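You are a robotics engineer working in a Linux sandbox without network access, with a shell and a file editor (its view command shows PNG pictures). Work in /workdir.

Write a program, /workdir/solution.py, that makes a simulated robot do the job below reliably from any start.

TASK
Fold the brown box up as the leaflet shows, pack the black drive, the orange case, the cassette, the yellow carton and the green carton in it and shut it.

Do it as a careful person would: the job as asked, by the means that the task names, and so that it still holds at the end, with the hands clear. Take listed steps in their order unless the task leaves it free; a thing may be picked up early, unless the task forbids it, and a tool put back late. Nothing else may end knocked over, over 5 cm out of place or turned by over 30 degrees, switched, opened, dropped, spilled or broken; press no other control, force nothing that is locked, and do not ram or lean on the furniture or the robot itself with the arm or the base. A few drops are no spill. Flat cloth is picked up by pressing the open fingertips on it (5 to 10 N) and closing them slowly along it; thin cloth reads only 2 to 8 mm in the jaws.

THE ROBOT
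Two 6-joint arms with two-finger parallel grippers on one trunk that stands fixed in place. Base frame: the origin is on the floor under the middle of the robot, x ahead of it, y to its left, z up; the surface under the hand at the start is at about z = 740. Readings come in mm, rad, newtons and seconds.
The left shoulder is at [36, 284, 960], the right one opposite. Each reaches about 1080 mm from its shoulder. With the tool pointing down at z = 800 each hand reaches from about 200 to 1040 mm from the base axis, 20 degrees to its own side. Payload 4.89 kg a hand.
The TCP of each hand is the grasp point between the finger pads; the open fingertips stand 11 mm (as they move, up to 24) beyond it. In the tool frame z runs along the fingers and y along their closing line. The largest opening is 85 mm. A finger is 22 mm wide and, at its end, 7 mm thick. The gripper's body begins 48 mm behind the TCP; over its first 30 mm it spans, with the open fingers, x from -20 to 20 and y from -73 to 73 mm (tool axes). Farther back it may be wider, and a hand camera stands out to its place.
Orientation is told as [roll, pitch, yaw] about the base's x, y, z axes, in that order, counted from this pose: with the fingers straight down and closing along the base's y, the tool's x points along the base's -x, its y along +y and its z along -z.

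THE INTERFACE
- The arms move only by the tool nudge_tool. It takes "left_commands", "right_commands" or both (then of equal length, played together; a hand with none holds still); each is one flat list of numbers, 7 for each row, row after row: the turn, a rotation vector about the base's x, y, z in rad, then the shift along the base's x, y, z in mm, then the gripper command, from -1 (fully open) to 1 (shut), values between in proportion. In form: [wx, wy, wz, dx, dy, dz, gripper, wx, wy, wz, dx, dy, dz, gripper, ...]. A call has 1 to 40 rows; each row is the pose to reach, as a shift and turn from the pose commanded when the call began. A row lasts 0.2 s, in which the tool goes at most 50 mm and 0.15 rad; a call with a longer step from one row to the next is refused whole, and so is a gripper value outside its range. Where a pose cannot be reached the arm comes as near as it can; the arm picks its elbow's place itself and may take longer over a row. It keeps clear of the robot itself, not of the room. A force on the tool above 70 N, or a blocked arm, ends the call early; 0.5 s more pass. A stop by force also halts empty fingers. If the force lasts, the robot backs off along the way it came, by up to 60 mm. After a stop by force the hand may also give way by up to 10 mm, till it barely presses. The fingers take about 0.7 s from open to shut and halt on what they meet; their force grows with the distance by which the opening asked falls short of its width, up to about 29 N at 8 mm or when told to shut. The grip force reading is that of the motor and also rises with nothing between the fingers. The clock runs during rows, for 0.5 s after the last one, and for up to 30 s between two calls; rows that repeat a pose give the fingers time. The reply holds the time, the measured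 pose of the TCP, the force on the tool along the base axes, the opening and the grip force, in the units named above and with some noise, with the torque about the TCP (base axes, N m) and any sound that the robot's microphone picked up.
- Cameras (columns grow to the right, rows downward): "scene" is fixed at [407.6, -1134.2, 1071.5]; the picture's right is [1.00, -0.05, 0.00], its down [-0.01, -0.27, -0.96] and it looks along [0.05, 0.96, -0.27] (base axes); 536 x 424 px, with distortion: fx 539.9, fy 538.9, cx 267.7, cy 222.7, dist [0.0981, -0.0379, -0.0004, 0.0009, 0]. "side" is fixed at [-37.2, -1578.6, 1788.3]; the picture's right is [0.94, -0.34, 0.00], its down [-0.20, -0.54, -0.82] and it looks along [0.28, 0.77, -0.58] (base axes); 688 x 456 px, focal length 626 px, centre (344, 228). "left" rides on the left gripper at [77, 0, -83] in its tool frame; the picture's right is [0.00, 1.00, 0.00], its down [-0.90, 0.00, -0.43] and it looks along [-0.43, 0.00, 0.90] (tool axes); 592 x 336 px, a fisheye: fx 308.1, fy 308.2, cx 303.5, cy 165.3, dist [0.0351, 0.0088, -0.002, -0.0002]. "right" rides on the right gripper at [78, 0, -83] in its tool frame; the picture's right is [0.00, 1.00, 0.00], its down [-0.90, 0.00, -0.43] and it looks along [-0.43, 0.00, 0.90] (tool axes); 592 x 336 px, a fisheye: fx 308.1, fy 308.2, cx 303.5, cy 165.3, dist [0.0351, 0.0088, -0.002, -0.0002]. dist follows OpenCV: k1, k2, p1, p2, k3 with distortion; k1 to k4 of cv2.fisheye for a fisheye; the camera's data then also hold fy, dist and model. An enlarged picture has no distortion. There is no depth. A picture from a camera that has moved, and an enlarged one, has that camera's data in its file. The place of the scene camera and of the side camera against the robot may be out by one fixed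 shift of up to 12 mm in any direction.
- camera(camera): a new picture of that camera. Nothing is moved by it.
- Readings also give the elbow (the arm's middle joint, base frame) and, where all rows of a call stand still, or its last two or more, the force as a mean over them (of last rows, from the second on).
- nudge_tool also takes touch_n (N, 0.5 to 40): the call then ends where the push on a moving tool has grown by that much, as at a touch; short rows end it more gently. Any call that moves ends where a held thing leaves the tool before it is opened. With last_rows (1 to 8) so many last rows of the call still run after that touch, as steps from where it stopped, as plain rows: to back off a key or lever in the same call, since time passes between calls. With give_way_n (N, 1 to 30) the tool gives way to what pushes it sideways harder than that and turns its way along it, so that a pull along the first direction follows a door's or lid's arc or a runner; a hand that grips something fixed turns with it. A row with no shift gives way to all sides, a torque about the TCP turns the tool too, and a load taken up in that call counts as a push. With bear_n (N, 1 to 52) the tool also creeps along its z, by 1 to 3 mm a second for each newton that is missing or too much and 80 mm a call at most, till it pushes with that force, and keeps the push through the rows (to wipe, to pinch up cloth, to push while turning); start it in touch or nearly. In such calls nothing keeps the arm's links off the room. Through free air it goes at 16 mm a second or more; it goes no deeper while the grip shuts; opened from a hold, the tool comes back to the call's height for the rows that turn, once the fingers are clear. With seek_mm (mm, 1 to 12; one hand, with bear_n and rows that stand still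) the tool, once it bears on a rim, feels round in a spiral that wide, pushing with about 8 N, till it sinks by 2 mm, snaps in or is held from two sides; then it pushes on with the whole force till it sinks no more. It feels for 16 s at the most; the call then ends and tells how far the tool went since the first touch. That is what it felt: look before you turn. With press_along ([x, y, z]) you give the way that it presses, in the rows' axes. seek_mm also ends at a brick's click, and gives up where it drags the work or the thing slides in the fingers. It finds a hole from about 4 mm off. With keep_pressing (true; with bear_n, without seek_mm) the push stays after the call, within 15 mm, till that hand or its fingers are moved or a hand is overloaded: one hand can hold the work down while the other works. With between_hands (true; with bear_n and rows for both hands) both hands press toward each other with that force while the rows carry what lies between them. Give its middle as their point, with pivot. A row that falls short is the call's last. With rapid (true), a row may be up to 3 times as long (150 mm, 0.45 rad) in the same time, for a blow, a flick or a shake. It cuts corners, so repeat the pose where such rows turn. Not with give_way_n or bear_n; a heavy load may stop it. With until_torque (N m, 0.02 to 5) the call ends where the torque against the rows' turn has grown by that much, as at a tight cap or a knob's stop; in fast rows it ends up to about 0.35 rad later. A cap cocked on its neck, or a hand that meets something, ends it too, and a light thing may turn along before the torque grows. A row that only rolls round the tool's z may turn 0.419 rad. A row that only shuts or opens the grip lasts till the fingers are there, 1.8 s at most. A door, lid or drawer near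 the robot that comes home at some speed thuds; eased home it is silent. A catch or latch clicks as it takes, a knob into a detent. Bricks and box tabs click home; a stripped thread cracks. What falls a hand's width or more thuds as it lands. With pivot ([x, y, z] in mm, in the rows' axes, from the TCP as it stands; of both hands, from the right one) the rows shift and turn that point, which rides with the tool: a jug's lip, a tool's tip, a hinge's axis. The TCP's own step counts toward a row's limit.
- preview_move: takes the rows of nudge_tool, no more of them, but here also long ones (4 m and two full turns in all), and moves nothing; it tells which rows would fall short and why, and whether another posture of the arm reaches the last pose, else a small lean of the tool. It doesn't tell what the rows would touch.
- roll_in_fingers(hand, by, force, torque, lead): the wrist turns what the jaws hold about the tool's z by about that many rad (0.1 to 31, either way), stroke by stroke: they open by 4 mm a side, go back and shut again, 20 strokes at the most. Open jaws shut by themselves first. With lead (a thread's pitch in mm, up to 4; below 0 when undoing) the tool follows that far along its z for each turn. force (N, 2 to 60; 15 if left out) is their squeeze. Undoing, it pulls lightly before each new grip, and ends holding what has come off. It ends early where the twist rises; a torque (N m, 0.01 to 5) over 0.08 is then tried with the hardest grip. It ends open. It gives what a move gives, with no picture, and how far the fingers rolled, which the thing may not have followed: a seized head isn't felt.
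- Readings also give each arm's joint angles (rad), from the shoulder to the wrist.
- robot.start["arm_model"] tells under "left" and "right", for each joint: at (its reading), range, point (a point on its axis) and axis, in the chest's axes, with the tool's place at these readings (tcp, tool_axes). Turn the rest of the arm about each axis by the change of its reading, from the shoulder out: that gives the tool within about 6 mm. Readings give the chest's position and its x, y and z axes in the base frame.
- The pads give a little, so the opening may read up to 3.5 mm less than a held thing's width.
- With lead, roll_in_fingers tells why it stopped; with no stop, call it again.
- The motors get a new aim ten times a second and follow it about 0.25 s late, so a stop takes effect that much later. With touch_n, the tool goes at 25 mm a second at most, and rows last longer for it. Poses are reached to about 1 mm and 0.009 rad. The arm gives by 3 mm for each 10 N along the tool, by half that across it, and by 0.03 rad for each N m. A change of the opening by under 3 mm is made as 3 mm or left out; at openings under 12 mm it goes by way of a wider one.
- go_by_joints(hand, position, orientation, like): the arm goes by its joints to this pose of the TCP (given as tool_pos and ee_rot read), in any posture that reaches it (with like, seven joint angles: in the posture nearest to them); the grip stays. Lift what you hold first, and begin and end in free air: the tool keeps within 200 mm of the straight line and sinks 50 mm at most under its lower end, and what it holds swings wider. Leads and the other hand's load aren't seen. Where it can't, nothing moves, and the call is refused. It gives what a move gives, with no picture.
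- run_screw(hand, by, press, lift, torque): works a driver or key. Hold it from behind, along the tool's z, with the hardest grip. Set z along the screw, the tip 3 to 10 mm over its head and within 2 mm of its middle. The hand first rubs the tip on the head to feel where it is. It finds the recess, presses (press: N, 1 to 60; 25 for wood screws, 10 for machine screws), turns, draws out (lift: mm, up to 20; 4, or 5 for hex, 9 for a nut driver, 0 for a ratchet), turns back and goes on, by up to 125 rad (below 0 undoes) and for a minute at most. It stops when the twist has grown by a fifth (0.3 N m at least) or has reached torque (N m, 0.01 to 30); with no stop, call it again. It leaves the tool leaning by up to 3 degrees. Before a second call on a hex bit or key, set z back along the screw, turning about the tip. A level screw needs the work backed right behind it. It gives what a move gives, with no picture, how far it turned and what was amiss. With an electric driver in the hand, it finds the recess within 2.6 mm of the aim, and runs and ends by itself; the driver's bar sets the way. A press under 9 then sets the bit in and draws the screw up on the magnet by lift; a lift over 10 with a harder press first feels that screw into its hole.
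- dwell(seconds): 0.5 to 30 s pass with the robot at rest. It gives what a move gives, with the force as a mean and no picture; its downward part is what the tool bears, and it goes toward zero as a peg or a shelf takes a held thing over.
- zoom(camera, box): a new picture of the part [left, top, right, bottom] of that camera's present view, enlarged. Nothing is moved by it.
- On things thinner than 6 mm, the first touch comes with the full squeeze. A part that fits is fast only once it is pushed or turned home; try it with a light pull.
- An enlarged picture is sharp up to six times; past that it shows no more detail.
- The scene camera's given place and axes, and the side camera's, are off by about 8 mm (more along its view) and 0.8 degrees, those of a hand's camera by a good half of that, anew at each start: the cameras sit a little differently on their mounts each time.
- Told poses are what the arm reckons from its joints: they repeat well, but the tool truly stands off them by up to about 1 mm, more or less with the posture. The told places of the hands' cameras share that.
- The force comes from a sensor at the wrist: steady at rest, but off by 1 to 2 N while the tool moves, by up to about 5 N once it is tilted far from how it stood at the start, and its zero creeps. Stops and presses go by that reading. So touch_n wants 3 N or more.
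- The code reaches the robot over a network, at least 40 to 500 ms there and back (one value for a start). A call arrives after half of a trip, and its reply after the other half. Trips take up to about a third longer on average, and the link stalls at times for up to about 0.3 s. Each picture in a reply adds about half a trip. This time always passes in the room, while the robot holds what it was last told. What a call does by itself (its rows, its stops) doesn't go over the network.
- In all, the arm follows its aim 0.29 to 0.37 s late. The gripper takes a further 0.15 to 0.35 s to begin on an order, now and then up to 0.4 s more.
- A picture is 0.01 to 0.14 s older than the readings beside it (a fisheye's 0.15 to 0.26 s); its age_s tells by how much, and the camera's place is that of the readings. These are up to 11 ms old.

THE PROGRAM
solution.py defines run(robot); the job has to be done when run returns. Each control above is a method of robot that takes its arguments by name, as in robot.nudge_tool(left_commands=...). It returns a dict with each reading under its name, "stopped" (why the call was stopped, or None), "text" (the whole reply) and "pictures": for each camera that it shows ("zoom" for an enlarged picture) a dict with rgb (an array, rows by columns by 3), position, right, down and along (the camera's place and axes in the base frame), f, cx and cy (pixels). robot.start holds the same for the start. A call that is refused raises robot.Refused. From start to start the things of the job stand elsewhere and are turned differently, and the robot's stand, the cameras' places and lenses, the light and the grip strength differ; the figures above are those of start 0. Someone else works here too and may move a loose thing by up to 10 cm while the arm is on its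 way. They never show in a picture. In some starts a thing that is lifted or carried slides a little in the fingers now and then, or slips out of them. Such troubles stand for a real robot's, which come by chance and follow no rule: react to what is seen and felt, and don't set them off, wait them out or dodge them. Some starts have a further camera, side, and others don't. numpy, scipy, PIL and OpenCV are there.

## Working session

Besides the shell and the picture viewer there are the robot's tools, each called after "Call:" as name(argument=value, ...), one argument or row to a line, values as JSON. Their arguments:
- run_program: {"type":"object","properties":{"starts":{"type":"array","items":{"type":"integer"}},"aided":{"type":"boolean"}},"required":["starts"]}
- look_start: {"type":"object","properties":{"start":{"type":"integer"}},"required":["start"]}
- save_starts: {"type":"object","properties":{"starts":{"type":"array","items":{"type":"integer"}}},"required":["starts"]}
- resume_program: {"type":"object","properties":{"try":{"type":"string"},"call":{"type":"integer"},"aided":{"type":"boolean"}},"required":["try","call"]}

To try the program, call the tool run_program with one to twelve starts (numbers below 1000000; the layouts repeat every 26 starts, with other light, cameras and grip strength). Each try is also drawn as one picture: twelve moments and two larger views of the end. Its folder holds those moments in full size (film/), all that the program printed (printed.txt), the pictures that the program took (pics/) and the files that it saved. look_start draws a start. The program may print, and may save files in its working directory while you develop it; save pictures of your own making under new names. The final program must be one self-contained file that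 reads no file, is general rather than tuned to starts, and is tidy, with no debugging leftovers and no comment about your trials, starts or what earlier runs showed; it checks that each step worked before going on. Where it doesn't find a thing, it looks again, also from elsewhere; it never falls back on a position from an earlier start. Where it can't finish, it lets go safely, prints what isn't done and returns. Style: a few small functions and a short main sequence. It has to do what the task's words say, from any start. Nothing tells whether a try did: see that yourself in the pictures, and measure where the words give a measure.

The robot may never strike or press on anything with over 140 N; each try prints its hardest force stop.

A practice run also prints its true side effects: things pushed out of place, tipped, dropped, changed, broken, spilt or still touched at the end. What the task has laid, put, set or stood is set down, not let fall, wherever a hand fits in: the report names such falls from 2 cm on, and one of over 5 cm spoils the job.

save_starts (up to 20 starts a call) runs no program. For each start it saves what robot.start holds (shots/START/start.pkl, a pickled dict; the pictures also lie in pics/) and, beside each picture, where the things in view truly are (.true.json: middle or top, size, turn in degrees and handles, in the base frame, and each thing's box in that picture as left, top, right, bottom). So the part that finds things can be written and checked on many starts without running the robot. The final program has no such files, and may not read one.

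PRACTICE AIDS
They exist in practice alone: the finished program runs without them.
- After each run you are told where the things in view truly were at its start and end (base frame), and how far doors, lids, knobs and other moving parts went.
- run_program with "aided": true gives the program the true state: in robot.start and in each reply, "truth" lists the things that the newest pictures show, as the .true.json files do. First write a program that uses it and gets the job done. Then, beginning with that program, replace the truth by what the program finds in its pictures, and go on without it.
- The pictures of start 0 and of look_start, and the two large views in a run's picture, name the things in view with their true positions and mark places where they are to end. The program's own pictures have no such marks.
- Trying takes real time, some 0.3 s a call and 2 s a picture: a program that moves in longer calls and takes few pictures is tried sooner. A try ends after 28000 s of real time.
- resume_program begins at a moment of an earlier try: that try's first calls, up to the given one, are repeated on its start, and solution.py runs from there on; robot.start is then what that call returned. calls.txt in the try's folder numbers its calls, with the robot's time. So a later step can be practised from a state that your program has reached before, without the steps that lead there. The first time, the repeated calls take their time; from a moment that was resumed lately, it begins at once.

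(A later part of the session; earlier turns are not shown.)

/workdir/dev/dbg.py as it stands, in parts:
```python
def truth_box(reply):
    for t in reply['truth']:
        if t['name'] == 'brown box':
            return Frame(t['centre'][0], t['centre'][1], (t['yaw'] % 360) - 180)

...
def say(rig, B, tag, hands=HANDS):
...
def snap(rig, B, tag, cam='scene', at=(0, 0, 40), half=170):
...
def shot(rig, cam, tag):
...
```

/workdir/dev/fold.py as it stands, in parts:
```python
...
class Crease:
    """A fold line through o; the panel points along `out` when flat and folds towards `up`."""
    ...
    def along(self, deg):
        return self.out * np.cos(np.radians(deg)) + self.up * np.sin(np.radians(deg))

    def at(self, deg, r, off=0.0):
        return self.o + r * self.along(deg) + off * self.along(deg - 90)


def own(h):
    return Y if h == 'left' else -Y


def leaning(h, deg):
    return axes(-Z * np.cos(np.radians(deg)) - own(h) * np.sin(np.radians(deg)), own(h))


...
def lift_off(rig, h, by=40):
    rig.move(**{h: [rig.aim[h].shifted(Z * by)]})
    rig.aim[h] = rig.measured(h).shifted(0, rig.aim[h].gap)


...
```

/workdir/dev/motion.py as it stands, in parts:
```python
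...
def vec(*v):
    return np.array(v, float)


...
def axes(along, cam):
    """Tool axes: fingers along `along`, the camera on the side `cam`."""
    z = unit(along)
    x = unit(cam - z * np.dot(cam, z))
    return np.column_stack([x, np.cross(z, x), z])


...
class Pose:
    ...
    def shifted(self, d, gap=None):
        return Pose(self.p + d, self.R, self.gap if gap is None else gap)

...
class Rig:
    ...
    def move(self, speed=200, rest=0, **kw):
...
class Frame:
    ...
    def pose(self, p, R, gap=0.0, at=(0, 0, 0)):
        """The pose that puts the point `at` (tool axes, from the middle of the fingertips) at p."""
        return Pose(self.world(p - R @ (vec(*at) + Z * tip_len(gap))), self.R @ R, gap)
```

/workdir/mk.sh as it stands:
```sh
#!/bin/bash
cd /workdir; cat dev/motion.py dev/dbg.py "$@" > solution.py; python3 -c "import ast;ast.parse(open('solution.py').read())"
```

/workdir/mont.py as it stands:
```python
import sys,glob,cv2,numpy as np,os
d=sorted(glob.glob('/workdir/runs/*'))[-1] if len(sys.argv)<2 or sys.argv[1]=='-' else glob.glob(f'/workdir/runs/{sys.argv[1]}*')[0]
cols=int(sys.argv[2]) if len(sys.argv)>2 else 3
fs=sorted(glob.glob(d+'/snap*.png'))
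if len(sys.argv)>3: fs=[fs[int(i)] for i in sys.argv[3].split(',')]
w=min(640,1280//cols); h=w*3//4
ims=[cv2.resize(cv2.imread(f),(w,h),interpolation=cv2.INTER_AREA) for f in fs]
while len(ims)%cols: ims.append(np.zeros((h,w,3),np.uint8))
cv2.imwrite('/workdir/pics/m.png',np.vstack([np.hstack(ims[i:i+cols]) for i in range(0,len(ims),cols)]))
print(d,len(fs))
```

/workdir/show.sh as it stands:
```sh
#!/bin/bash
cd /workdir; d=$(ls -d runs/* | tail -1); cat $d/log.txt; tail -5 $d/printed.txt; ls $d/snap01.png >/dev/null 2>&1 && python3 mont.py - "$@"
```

Call:
resume_program(
  try="runs/022_start7",
  call=163,
  aided=true,
)

```text
start 7: the program ran to its end; ended at 409 s after 12 calls; force stops 0; side effects: rushes box is still touched; picture: runs/023_start7/film.png
truly, at the start (base frame, mm): brown box middle [567.0, -146.0, 741.0], turned 175.0 degrees; black drive middle [492.0, 161.0, 752.0], turned 169.0 degrees; brown box inside top [567.0, -147.0, 743.0], turned 175.0 degrees; orange case middle [409.0, 170.0, 752.0], turned 161.0 degrees; cassette middle [451.0, 314.0, 752.0], turned 168.0 degrees; yellow carton middle [531.0, 294.0, 757.0], turned 162.0 degrees; green carton middle [449.0, 236.0, 757.0], turned -102.0 degrees; brown box left side middle [689.0, -156.0, 741.0], turned to 0.0 degrees (shut 90.0, open 0.0); brown box left front ear middle [699.0, -44.0, 741.0], turned to -0.0 degrees (shut 90.0, open 0.0); brown box front wall middle [577.0, -34.0, 741.0], turned to -0.0 degrees (shut 90.0, open 0.0); brown box wall top middle [580.0, -5.0, 741.0], turned to -0.0 degrees (shut 90.0, open 0.0); brown box inner wall middle [582.0, 23.0, 741.0], turned to -0.0 degrees (shut 90.0, open 0.0); rushes tray middle [470.0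, 237.0, 745.0], turned 166.0 degrees; brown box left back ear middle [679.0, -268.0, 741.0], turned to 0.0 degrees (shut 90.0, open 0.0); brown box back wall middle [558.0, -257.0, 741.0], turned to -0.0 degrees (shut 90.0, open 0.0); brown box right side middle [446.0, -135.0, 741.0], turned to 0.0 degrees (shut 90.0, open 0.0)
truly, at the end (base frame, mm): brown box middle [581.0, -148.0, 741.0], turned 177.0 degrees; black drive middle [492.0, 161.0, 752.0], turned 169.0 degrees; brown box inside top [581.0, -149.0, 743.0], turned 177.0 degrees; orange case middle [409.0, 170.0, 752.0], turned 161.0 degrees; cassette middle [451.0, 314.0, 752.0], turned 168.0 degrees; yellow carton middle [531.0, 294.0, 757.0], turned 162.0 degrees; green carton middle [449.0, 236.0, 757.0], turned -102.0 degrees; brown box inner wall middle [585.0, -68.0, 767.0], turned to 86.7 degrees (shut 90.0, open 0.0); brown box front wall middle [586.0, -61.0, 767.0], turned to 89.5 degrees (shut 90.0, open 0.0); brown box wall top middle [585.0, -64.0, 792.0], turned to 92.5 degrees (shut 90.0, open 0.0); brown box right front ear middle [518.0, -61.0, 767.0], turned to 89.6 degrees (shut 90.0, open 0.0); brown box left side middle [678.0, -152.0, 767.0], turned to 89.6 degrees (shut 90.0, open 0.0); brown box right side middle [485.0, -143.0, 767.0], turned to 89.6 degrees (shut 90.0, open 0.0); brown box left back ear middle [645.0, -235.0, 767.0], turned to 88.6 degrees (shut 90.0, open 0.0); brown box right back ear middle [509.0, -228.0, 767.0], turned to 88.7 degrees (shut 90.0, open 0.0); brown box back wall middle [576.0, -259.0, 749.0], turned to 16.1 degrees (shut 90.0, open 0.0)
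truly, parts that move: brown box left side turns from 90 (shut) to 0 (open) degrees: 0 at the start, 0 to 89.7 on the way, 89.6 at the end; brown box left front ear turns from 90 (shut) to 0 (open) degrees: -0 at the start, -0 to -0 on the way, -0 at the end; brown box front wall turns from 90 (shut) to 0 (open) degrees: -0 at the start, -0 to 89.5 on the way, 89.5 at the end; brown box wall top turns from 90 (shut) to 0 (open) degrees: -0 at the start, -0 to 92.6 on the way, 92.5 at the end; brown box inner wall turns from 90 (shut) to 0 (open) degrees: -0 at the start, -0 to 86.7 on the way, 86.7 at the end; brown box left back ear turns from 90 (shut) to 0 (open) degrees: 0 at the start, 0 to 88.7 on the way, 88.6 at the end; brown box back wall turns from 90 (shut) to 0 (open) degrees: -0 at the start, -0.2 to 61.1 on the way, 16.1 at the end; brown box right side turns from 90 (shut) to 0 (open) degrees: 0 at the start, 0 to 89.7 on the way, 89.6 at the end
```

```bash
cd /workdir && ./show.sh 3 | cut -c1-200
```

```text
open t=390.9 R tip[-0.2, -137.7, 210.5] F[-0.7, -0.0, 2.2] g30.4 flap=64 lid=10 rlw=92 llw=92
slid t=393.4 R tip[-0.1, -112.5, 189.4] F[0.4, -2.3, 4.4] g70.4 flap=117 lid=14 rlw=92 llw=92
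push (90, 14, 10) t=395.1 R tip[-0.3, -40.2, 192.7] F[-0.8, -0.2, -0.2] g69.9 bw=16 lid=-3
push (90, 42, 25) t=396.2 R tip[-0.3, -40.5, 192.7] F[-0.6, -0.2, 0.2] g69.9 bw=16 lid=-3
  shot set bw=16 lid=-3 | box [581.0, -148.0, 741.0] 177.0 tilt 0
held t=400.8 R tip[-0.3, -40.5, 192.7] F[-0.7, -0.1, 0.0] g69.9 bw=16 lid=-3
back (65, 24, 0) t=403.4 R tip[-0.2, -164.1, 243.4] F[0.1, 0.4, -0.3] g69.9 bw=16 rlw=92
back (35, 15, -20) t=405.7 R tip[-0.1, -283.7, 202.3] F[1.7, 0.3, -0.3] g69.9 flap=59 bw=16
  snap up bw=16 flap=59 | box [581.0, -148.0, 741.0] 177.0 tilt 0
  shot up bw=16 | box [581.0, -148.0, 741.0] 177.0 tilt 0
/workdir/runs/023_start7 3
```

View /workdir/pics/m.png

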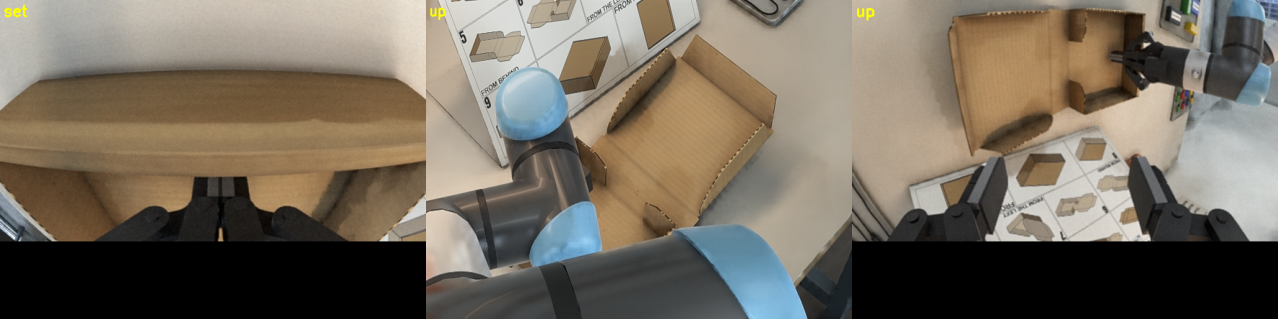

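```bash
cd /workdir && cat > dev/e3.py <<'EOF'
BACK = Crease((0, -86.5, T), -Y, Z)
def lid_at(wall, bend, l, off=T):
    return BACK.at(wall, 51.5) + l * BACK.along(wall + bend) + off * BACK.along(wall + bend - 90)

def finish_back(rig, B):
    h = 'right'
    Q = lambda a, lean, gap=0: B.pose(BACK.at(a, 213.5) + 18.6 * BACK.along(90 + lean), axes(-BACK.along(90 + lean), -X), gap)
    rig.move(**{h: [Q(80, 40), Q(88, 48)]}, speed=120, rest=15); say(rig, B, 'up', [h])
    rig.move(**{h: [Q(a, a - 40) for a in (75, 60, 45, 36)]}, speed=120); say(rig, B, 'down', [h])
    rig.move(**{h: [Q(36, -4, 50)]}, speed=40, rest=3); say(rig, B, 'open', [h])
    rig.move(**{h: [Q(36, -4, 50).shifted(Z * 50)]}); say(rig, B, 'free', [h])

def stop(rig, B, h, x, z=35, lean=25):
    """Stand the shut fingers against the outside of the front or the back wall."""
    R, o = leaning(h, lean), own(h)
    P = lambda y, z: B.pose(x * X + y * o + z * Z, R, at=(-11, 0, 0))
    rig.move(**{h: [P(115, 110), P(100, z)]})
    rig.move(**{h: [P(88.5, z)]}, speed=30); say(rig, B, 'stop', [h])

def bring_lid(rig, B):
    h = 'right'
    P = lambda wall, bend, lean: B.pose(lid_at(wall, bend, 140) + 55 * X, leaning(h, lean), at=(-11, 0, 0))
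    first = P(12, 0, 45)
    rig.move(**{h: [first.shifted(B.R @ vec(0, -90, 130)), first.shifted(B.R @ vec(0, -60, 60)), first]}); say(rig, B, 'under', [h])
    for step in ([(a, 0, 45) for a in (25, 40, 55)], [(70, 0, 40), (80, 0, 35), (90, 0, 30)], [(90, 15, 30), (90, 30, 28)], [(90, 40, 26), (90, 50, 25)]):
        rig.move(**{h: [P(*s) for s in step]}, speed=120); say(rig, B, f'lid {step[-1]}')
    shot(rig, 'left', 'lid50')
    rig.move(left=[rig.aim['left'].shifted(B.R @ vec(0, 60, 40)), B.pose(vec(-35, 150, 150), axes(-Z, -X), 85)])
    rig.move(**{h: [P(90, 60, 25), P(90, 70, 25)]}, speed=80); say(rig, B, 'lid 70')
    shot(rig, 'left', 'lid70')

def tuck(rig, B):
    h = 'left'
    def V(theta, gamma=None, z=None, l=106):
        inner, fold = lid_at(90, 90 - theta, l), lid_at(90, 90 - theta, 163, 0)
        if z is None:
            outer = fold + 43.6 * vec(0, np.cos(np.radians(gamma)), -np.sin(np.radians(gamma)))
        else:
            outer = vec(0, gamma, z)
        d = outer - inner
        return B.pose(outer - 35 * X, axes(np.cross(d, X), -X), min(85, np.linalg.norm(d)), at=(0, min(85, np.linalg.norm(d)) / 2, 0))
    first = V(20, 112, 92, l=120)
    rig.move(**{h: [first.shifted(Z * 40), first]}, speed=100); say(rig, B, 'on lid')
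    rig.move(right=[rig.aim['right'].shifted(B.R @ vec(0, -20, 40))]); say(rig, B, 'right off')
    stop(rig, B, 'right', -35, 40, 15)
    shot(rig, h, 'V')
    for g in ((46,), (56, 66), (78, 90)):
        rig.move(**{h: [V(20, a) for a in g]}, speed=40, rest=1); say(rig, B, f'flap {g[-1]}')
    shot(rig, h, 'bent')
    for t in (16, 12, 8):
        rig.move(**{h: [V(t, 72 + (16 - t) * 0.35, 61)]}, speed=30, rest=1); say(rig, B, f'theta {t}')
    shot(rig, h, 'in')
    rig.move(**{h: [V(8, 95, 66)]}, speed=30, rest=1); say(rig, B, 'opened')
    rig.move(**{h: [rig.aim[h].shifted(Z * 40)]}, speed=40, rest=1); say(rig, B, 'lifted')
    shot(rig, h, 'free')
    R = axes(-Z, -X)
    rig.move(**{h: [B.pose(vec(0, 55, 110), R)]}, rest=2)
    rig.move(**{h: [B.pose(vec(0, 55, 53), R)]}, speed=30, rest=5); say(rig, B, 'pressed')
    rig.move(**{h: [B.pose(vec(0, 55, 130), R)]}, right=[rig.aim['right'].shifted(B.R @ vec(0, -40, 0)), rig.aim['right'].shifted(B.R @ vec(0, -60, 120))], speed=60, rest=5); say(rig, B, 'done')

def run(robot):
    rig = Rig(robot); B = truth_box(robot.start)
    rig.aim['right'].gap = 0
    finish_back(rig, B)
    shot(rig,'right','rest')
    lift_off(rig, 'left', 110)
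    rig.move(left=[B.pose(vec(55, 120, 130), leaning('left', 25))])
    B = truth_box(rig.now)
    stop(rig, B, 'left', 55)
    bring_lid(rig, B)
    tuck(rig, truth_box(rig.now))
    snap(rig,B,'end',at=(0,0,40),half=200)
EOF
./mk.sh dev/fold.py dev/e3.py
```

```text
(no output)
```

Call:
resume_program(
  try="runs/022_start7",
  call=163,
  aided=true,
)

```text
start 7: the program ran to its end; ended at 458 s after 39 calls; force stops 0; side effects: none; picture: runs/024_start7/film.png
truly, at the start (base frame, mm): brown box middle [567.0, -146.0, 741.0], turned 175.0 degrees; black drive middle [492.0, 161.0, 752.0], turned 169.0 degrees; brown box inside top [567.0, -147.0, 743.0], turned 175.0 degrees; orange case middle [409.0, 170.0, 752.0], turned 161.0 degrees; cassette middle [451.0, 314.0, 752.0], turned 168.0 degrees; yellow carton middle [531.0, 294.0, 757.0], turned 162.0 degrees; green carton middle [449.0, 236.0, 757.0], turned -102.0 degrees; brown box left side middle [689.0, -156.0, 741.0], turned to 0.0 degrees (shut 90.0, open 0.0); brown box left front ear middle [699.0, -44.0, 741.0], turned to -0.0 degrees (shut 90.0, open 0.0); brown box front wall middle [577.0, -34.0, 741.0], turned to -0.0 degrees (shut 90.0, open 0.0); brown box wall top middle [580.0, -5.0, 741.0], turned to -0.0 degrees (shut 90.0, open 0.0); brown box inner wall middle [582.0, 23.0, 741.0], turned to -0.0 degrees (shut 90.0, open 0.0); rushes tray middle [470.0, 237.0, 745.0], turned 166.0 degrees; brown box left back ear middle [679.0, -268.0, 741.0], turned to 0.0 degrees (shut 90.0, open 0.0); brown box back wall middle [558.0, -257.0, 741.0], turned to -0.0 degrees (shut 90.0, open 0.0); brown box right side middle [446.0, -135.0, 741.0], turned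 to 0.0 degrees (shut 90.0, open 0.0)
truly, at the end (base frame, mm): brown box middle [583.0, -136.0, 741.0], turned -180.0 degrees; black drive middle [492.0, 161.0, 752.0], turned 169.0 degrees; orange case middle [409.0, 170.0, 752.0], turned 161.0 degrees; cassette middle [451.0, 314.0, 752.0], turned 168.0 degrees; yellow carton middle [531.0, 294.0, 757.0], turned 162.0 degrees; green carton middle [449.0, 236.0, 757.0], turned -102.0 degrees; brown box wall top middle [583.0, -53.0, 792.0], turned to 92.3 degrees (shut 90.0, open 0.0); brown box lid middle [583.0, -143.0, 792.0], turned to 92.6 degrees (shut 90.0, open 0.0); brown box lid flap middle [583.0, -61.0, 771.0], turned to 86.9 degrees (shut 90.0, open 0.0); brown box inner wall middle [583.0, -56.0, 767.0], turned to 87.1 degrees (shut 90.0, open 0.0); brown box front wall middle [583.0, -49.0, 767.0], turned to 89.5 degrees (shut 90.0, open 0.0); brown box right front ear middle [515.0, -53.0, 767.0], turned to 89.6 degrees (shut 90.0, open 0.0); brown box right lid wing middle [492.0, -141.0, 773.0], turned to 91.2 degrees (shut 90.0, open 0.0); brown box left lid wing middle [675.0, -139.0, 773.0], turned to 91.4 degrees (shut 90.0, open 0.0); brown box right side middle [487.0, -137.0, 767.0], turned to 89.6 degrees (shut 90.0, open 0.0); brown box left side middle [680.0, -135.0, 767.0], turned to 89.6 degrees (shut 90.0, open 0.0)
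truly, parts that move: brown box left side turns from 90 (shut) to 0 (open) degrees: 0 at the start, 0 to 89.6 on the way, 89.6 at the end; brown box left front ear turns from 90 (shut) to 0 (open) degrees: -0 at the start, -0 to -0 on the way, -0 at the end; brown box front wall turns from 90 (shut) to 0 (open) degrees: -0 at the start, -0 to 89.5 on the way, 89.5 at the end; brown box wall top turns from 90 (shut) to 0 (open) degrees: -0 at the start, -0 to 92.6 on the way, 92.3 at the end; brown box inner wall turns from 90 (shut) to 0 (open) degrees: -0 at the start, -0 to 87.1 on the way, 87.1 at the end; brown box left back ear turns from 90 (shut) to 0 (open) degrees: 0 at the start, 0 to 90 on the way, 89.4 at the end; brown box back wall turns from 90 (shut) to 0 (open) degrees: -0 at the start, -0 to 90.5 on the way, 87.5 at the end; brown box right side turns from 90 (shut) to 0 (open) degrees: 0 at the start, 0 to 89.7 on the way, 89.6 at the end
```

```bash
cd /workdir && ./show.sh 3 | cut -c1-200
```

```text
up t=390.8 R tip[0.3, -91.5, 227.5] F[-2.5, 1.2, 0.0] g2.8 flap=48 lid=9 bw=78 STOP 5 (left hand): the arm was blocked (hand on the other arm); 
down t=393.7 R tip[-0.2, -260.3, 144.6] F[-0.3, 2.5, -1.2] g2.8 flap=50 lid=1
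open t=395.4 R tip[-0.0, -261.0, 145.4] F[-0.3, 0.3, 0.0] g50.4 flap=49
free t=396.7 R tip[-0.2, -260.9, 195.2] F[-0.0, 0.1, -0.7] g50.4 flap=49 bw=28
  shot rest flap=49 | box [581.0, -145.0, 741.0] 177.0 tilt 0
stop t=403.2 L tip[54.6, 98.2, 30.1] F[0.3, -0.2, -0.9] g0.0 flap=49 rlw=92 llw=92
under t=407.7 R tip[55.2, -282.3, 31.6] F[1.7, 0.1, -0.1] g0.0 flap=49 llw=92 rlw=92
lid (55, 0, 45) t=410.2 L tip[54.8, 98.1, 30.2] F[0.3, -0.1, -1.3] g0.0 R tip[55.0, -206.1, 149.4] F[1.7, -0.4, -0.9] g0.0 flap=49 llw=92 lid=3 rlw=92
lid (90, 0, 30) t=412.7 L tip[54.8, 98.2, 30.3] F[0.7, 0.7, -1.1] g0.0 R tip[55.3, -98.4, 187.7] F[1.3, -0.9, -0.7] g0.0 flap=49 llw=92 lid=8 rlw=92
lid (90, 30, 28) t=414.4 L tip[54.7, 98.3, 30.3] F[0.9, 0.5, -1.0] g0.0 R tip[55.5, -28.3, 169.9] F[1.4, -0.8, 0.8] g0.0 flap=49 llw=92 lid=28 rlw=92
lid (90, 50, 25) t=416.3 L tip[54.8, 98.3, 30.3] F[0.8, 0.3, -1.0] g0.0 R tip[54.9, 9.5, 138.9] F[0.8, -0.9, 0.1] g0.0 llw=92 lid=49 flap=49
  shot lid50 llw=92 lid=49 flap=49 | box [582.0, -146.0, 742.0] 178.0 tilt 1
lid 70 t=422.3 L tip[-34.9, 149.7, 149.8] F[0.1, -0.5, -0.2] g84.9 R tip[55.1, 33.8, 97.3] F[0.9, -0.3, 1.0] g0.0 llw=92 lid=68 flap=49 bw=90
  shot lid70 llw=92 lid=68 flap=49 bw=90 | box [583.0, -139.0, 741.0] -179.0 tilt 0
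on lid t=424.9 L tip[-34.8, 69.0, 94.4] F[0.8, -0.9, 1.0] g85.0 R tip[55.2, 23.7, 96.9] F[0.9, -0.0, -0.1] g0.0 flap=49 llw=92 lid=69 rlw=92
right off t=426.2 L tip[-34.9, 69.5, 94.3] F[1.1, -0.4, 1.2] g85.0 R tip[55.4, 4.4, 136.8] F[0.7, 0.3, -1.3] g0.0 flap=49 lid=69 rlw=92 llw=92
stop t=429.6 R tip[-34.4, -99.7, 36.8] F[0.1, -0.2, -0.3] g0.0 flap=49 bw=90 lid=68 rlw=92
  shot V flap=49 bw=90 lid=68 rlw=92 | box [583.0, -136.0, 741.0] -180.0 tilt 0
flap 46 t=431.9 L tip[-35.3, 55.3, 84.4] F[0.1, 2.6, 1.9] g85.0 R tip[-34.7, -100.7, 36.9] F[0.1, -2.9, -0.4] g0.0 flap=57 bw=88 lid=71 rlw=92
flap 66 t=433.8 L tip[-34.8, 48.4, 81.9] F[0.0, 1.6, 1.9] g76.4 R tip[-34.7, -100.2, 36.9] F[0.3, -2.2, -0.6] g0.0 flap=80 bw=88 lid=70 rlw=92
flap 90 t=435.7 L tip[-34.9, 39.0, 79.5] F[-0.4, 0.8, 2.2] g59.6 R tip[-34.7, -100.0, 36.8] F[0.4, -1.0, -0.4] g0.0 flap=109 bw=88 lid=70 rlw=92
  shot bent flap=109 bw=88 lid=70 rlw=92 | box [584.0, -139.0, 741.0] -180.0 tilt 0
theta 16 t=438.4 L tip[-34.6, 42.3, 77.0] F[-0.7, 2.3, 6.2] g64.9 R tip[-34.7, -100.3, 36.8] F[0.6, -2.2, -0.6] g0.0 flap=100 bw=88 lid=72 rlw=92
theta 12 t=440.4 L tip[-35.7, 44.9, 69.8] F[1.7, 0.4, 1.0] g59.1 R tip[-34.8, -100.4, 36.7] F[-0.0, -0.8, -0.5] g0.0 flap=98 bw=88 lid=78 rlw=92 STOP 4 (left hand): the held thing left the tool; the c
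theta 8 t=441.9 L tip[-35.4, 46.4, 65.8] F[1.2, 1.0, 2.4] g57.5 R tip[-34.7, -100.7, 36.8] F[0.4, -1.1, -0.5] g0.0 bw=87 flap=92 lid=84 rlw=92 STOP 4 (left hand): the held thing left the tool; the com
  shot in bw=87 flap=92 lid=84 rlw=92 | box [583.0, -139.0, 741.0] -179.0 tilt 0
opened t=444.2 L tip[-35.1, 56.7, 67.5] F[0.5, -0.5, 0.3] g76.8 R tip[-34.7, -100.7, 36.8] F[0.0, 0.4, -0.4] g0.0 flap=92 bw=87 lid=85 rlw=92
lifted t=446.3 L tip[-35.0, 56.7, 107.9] F[0.0, 0.1, -0.5] g76.8 R tip[-34.7, -100.7, 36.7] F[0.0, 0.1, -0.5] g0.0 bw=87 flap=92 lid=85
  shot free bw=87 flap=92 lid=85 | box [583.0, -136.0, 741.0] -180.0 tilt 0
pressed t=452.2 L tip[0.1, 55.4, 53.7] F[0.9, -0.4, 1.3] g0.0 R tip[-34.7, -100.7, 36.8] F[0.5, 0.2, -0.6] g0.0 flap=87 bw=88 lid=93
done t=457.2 L tip[-0.1, 54.9, 130.1] F[0.9, -0.1, -0.7] g0.0 R tip[-34.6, -160.6, 156.2] F[0.4, 0.2, -0.8] g0.0 lid=93 flap=87 rlw=91 llw=91
  snap end lid=93 flap=87 rlw=91 llw=91 | box [583.0, -136.0, 741.0] -180.0 tilt 0
/workdir/runs/024_start7 8
```

View /workdir/pics/m.png

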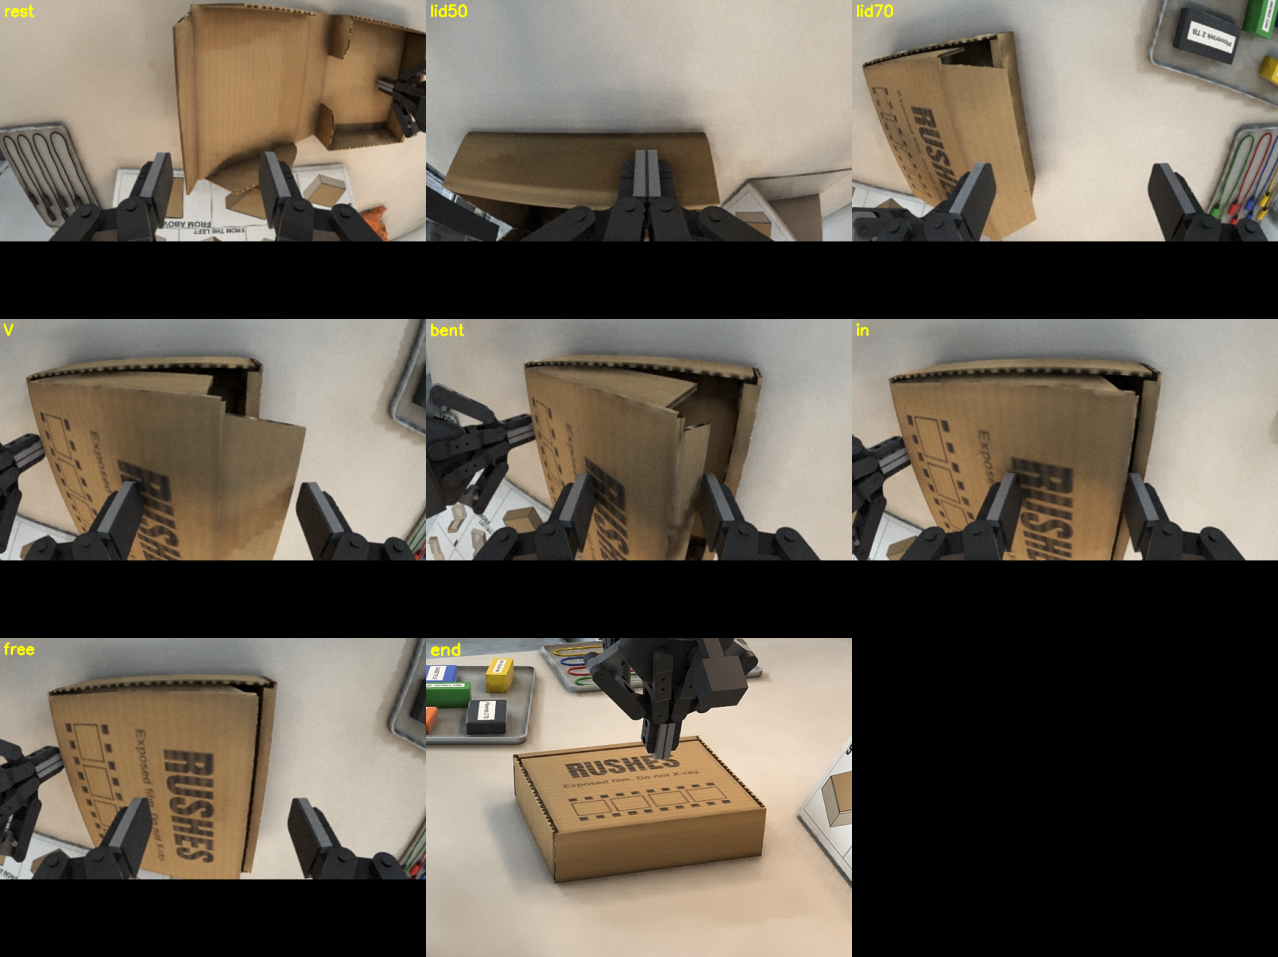

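```bash
cd /workdir; ls; ls dev runs | head -80; cat mk.sh show.sh
```

```text
dev
lib.py
mk.sh
mont.py
pics
runs
shots
show.sh
solution.py
start0
tab.py
dev:
dbg.py
e1.py
e2.py
e3.py
fold.py
motion.py

runs:
003_start0
004_start0
005_start7
006_start7
007_start7
008_start7
009_start7
010_start7
011_start7
012_start7
013_start7
014_start7
015_start7
016_start7
017_start7
018_start7
019_start7
020_start7
021_start7
022_start7
023_start7
024_start7
#!/bin/bash
cd /workdir; cat dev/motion.py dev/dbg.py "$@" > solution.py; python3 -c "import ast;ast.parse(open('solution.py').read())"
#!/bin/bash
cd /workdir; d=$(ls -d runs/* | tail -1); cat $d/log.txt; tail -5 $d/printed.txt; ls $d/snap01.png >/dev/null 2>&1 && python3 mont.py - "$@"
```

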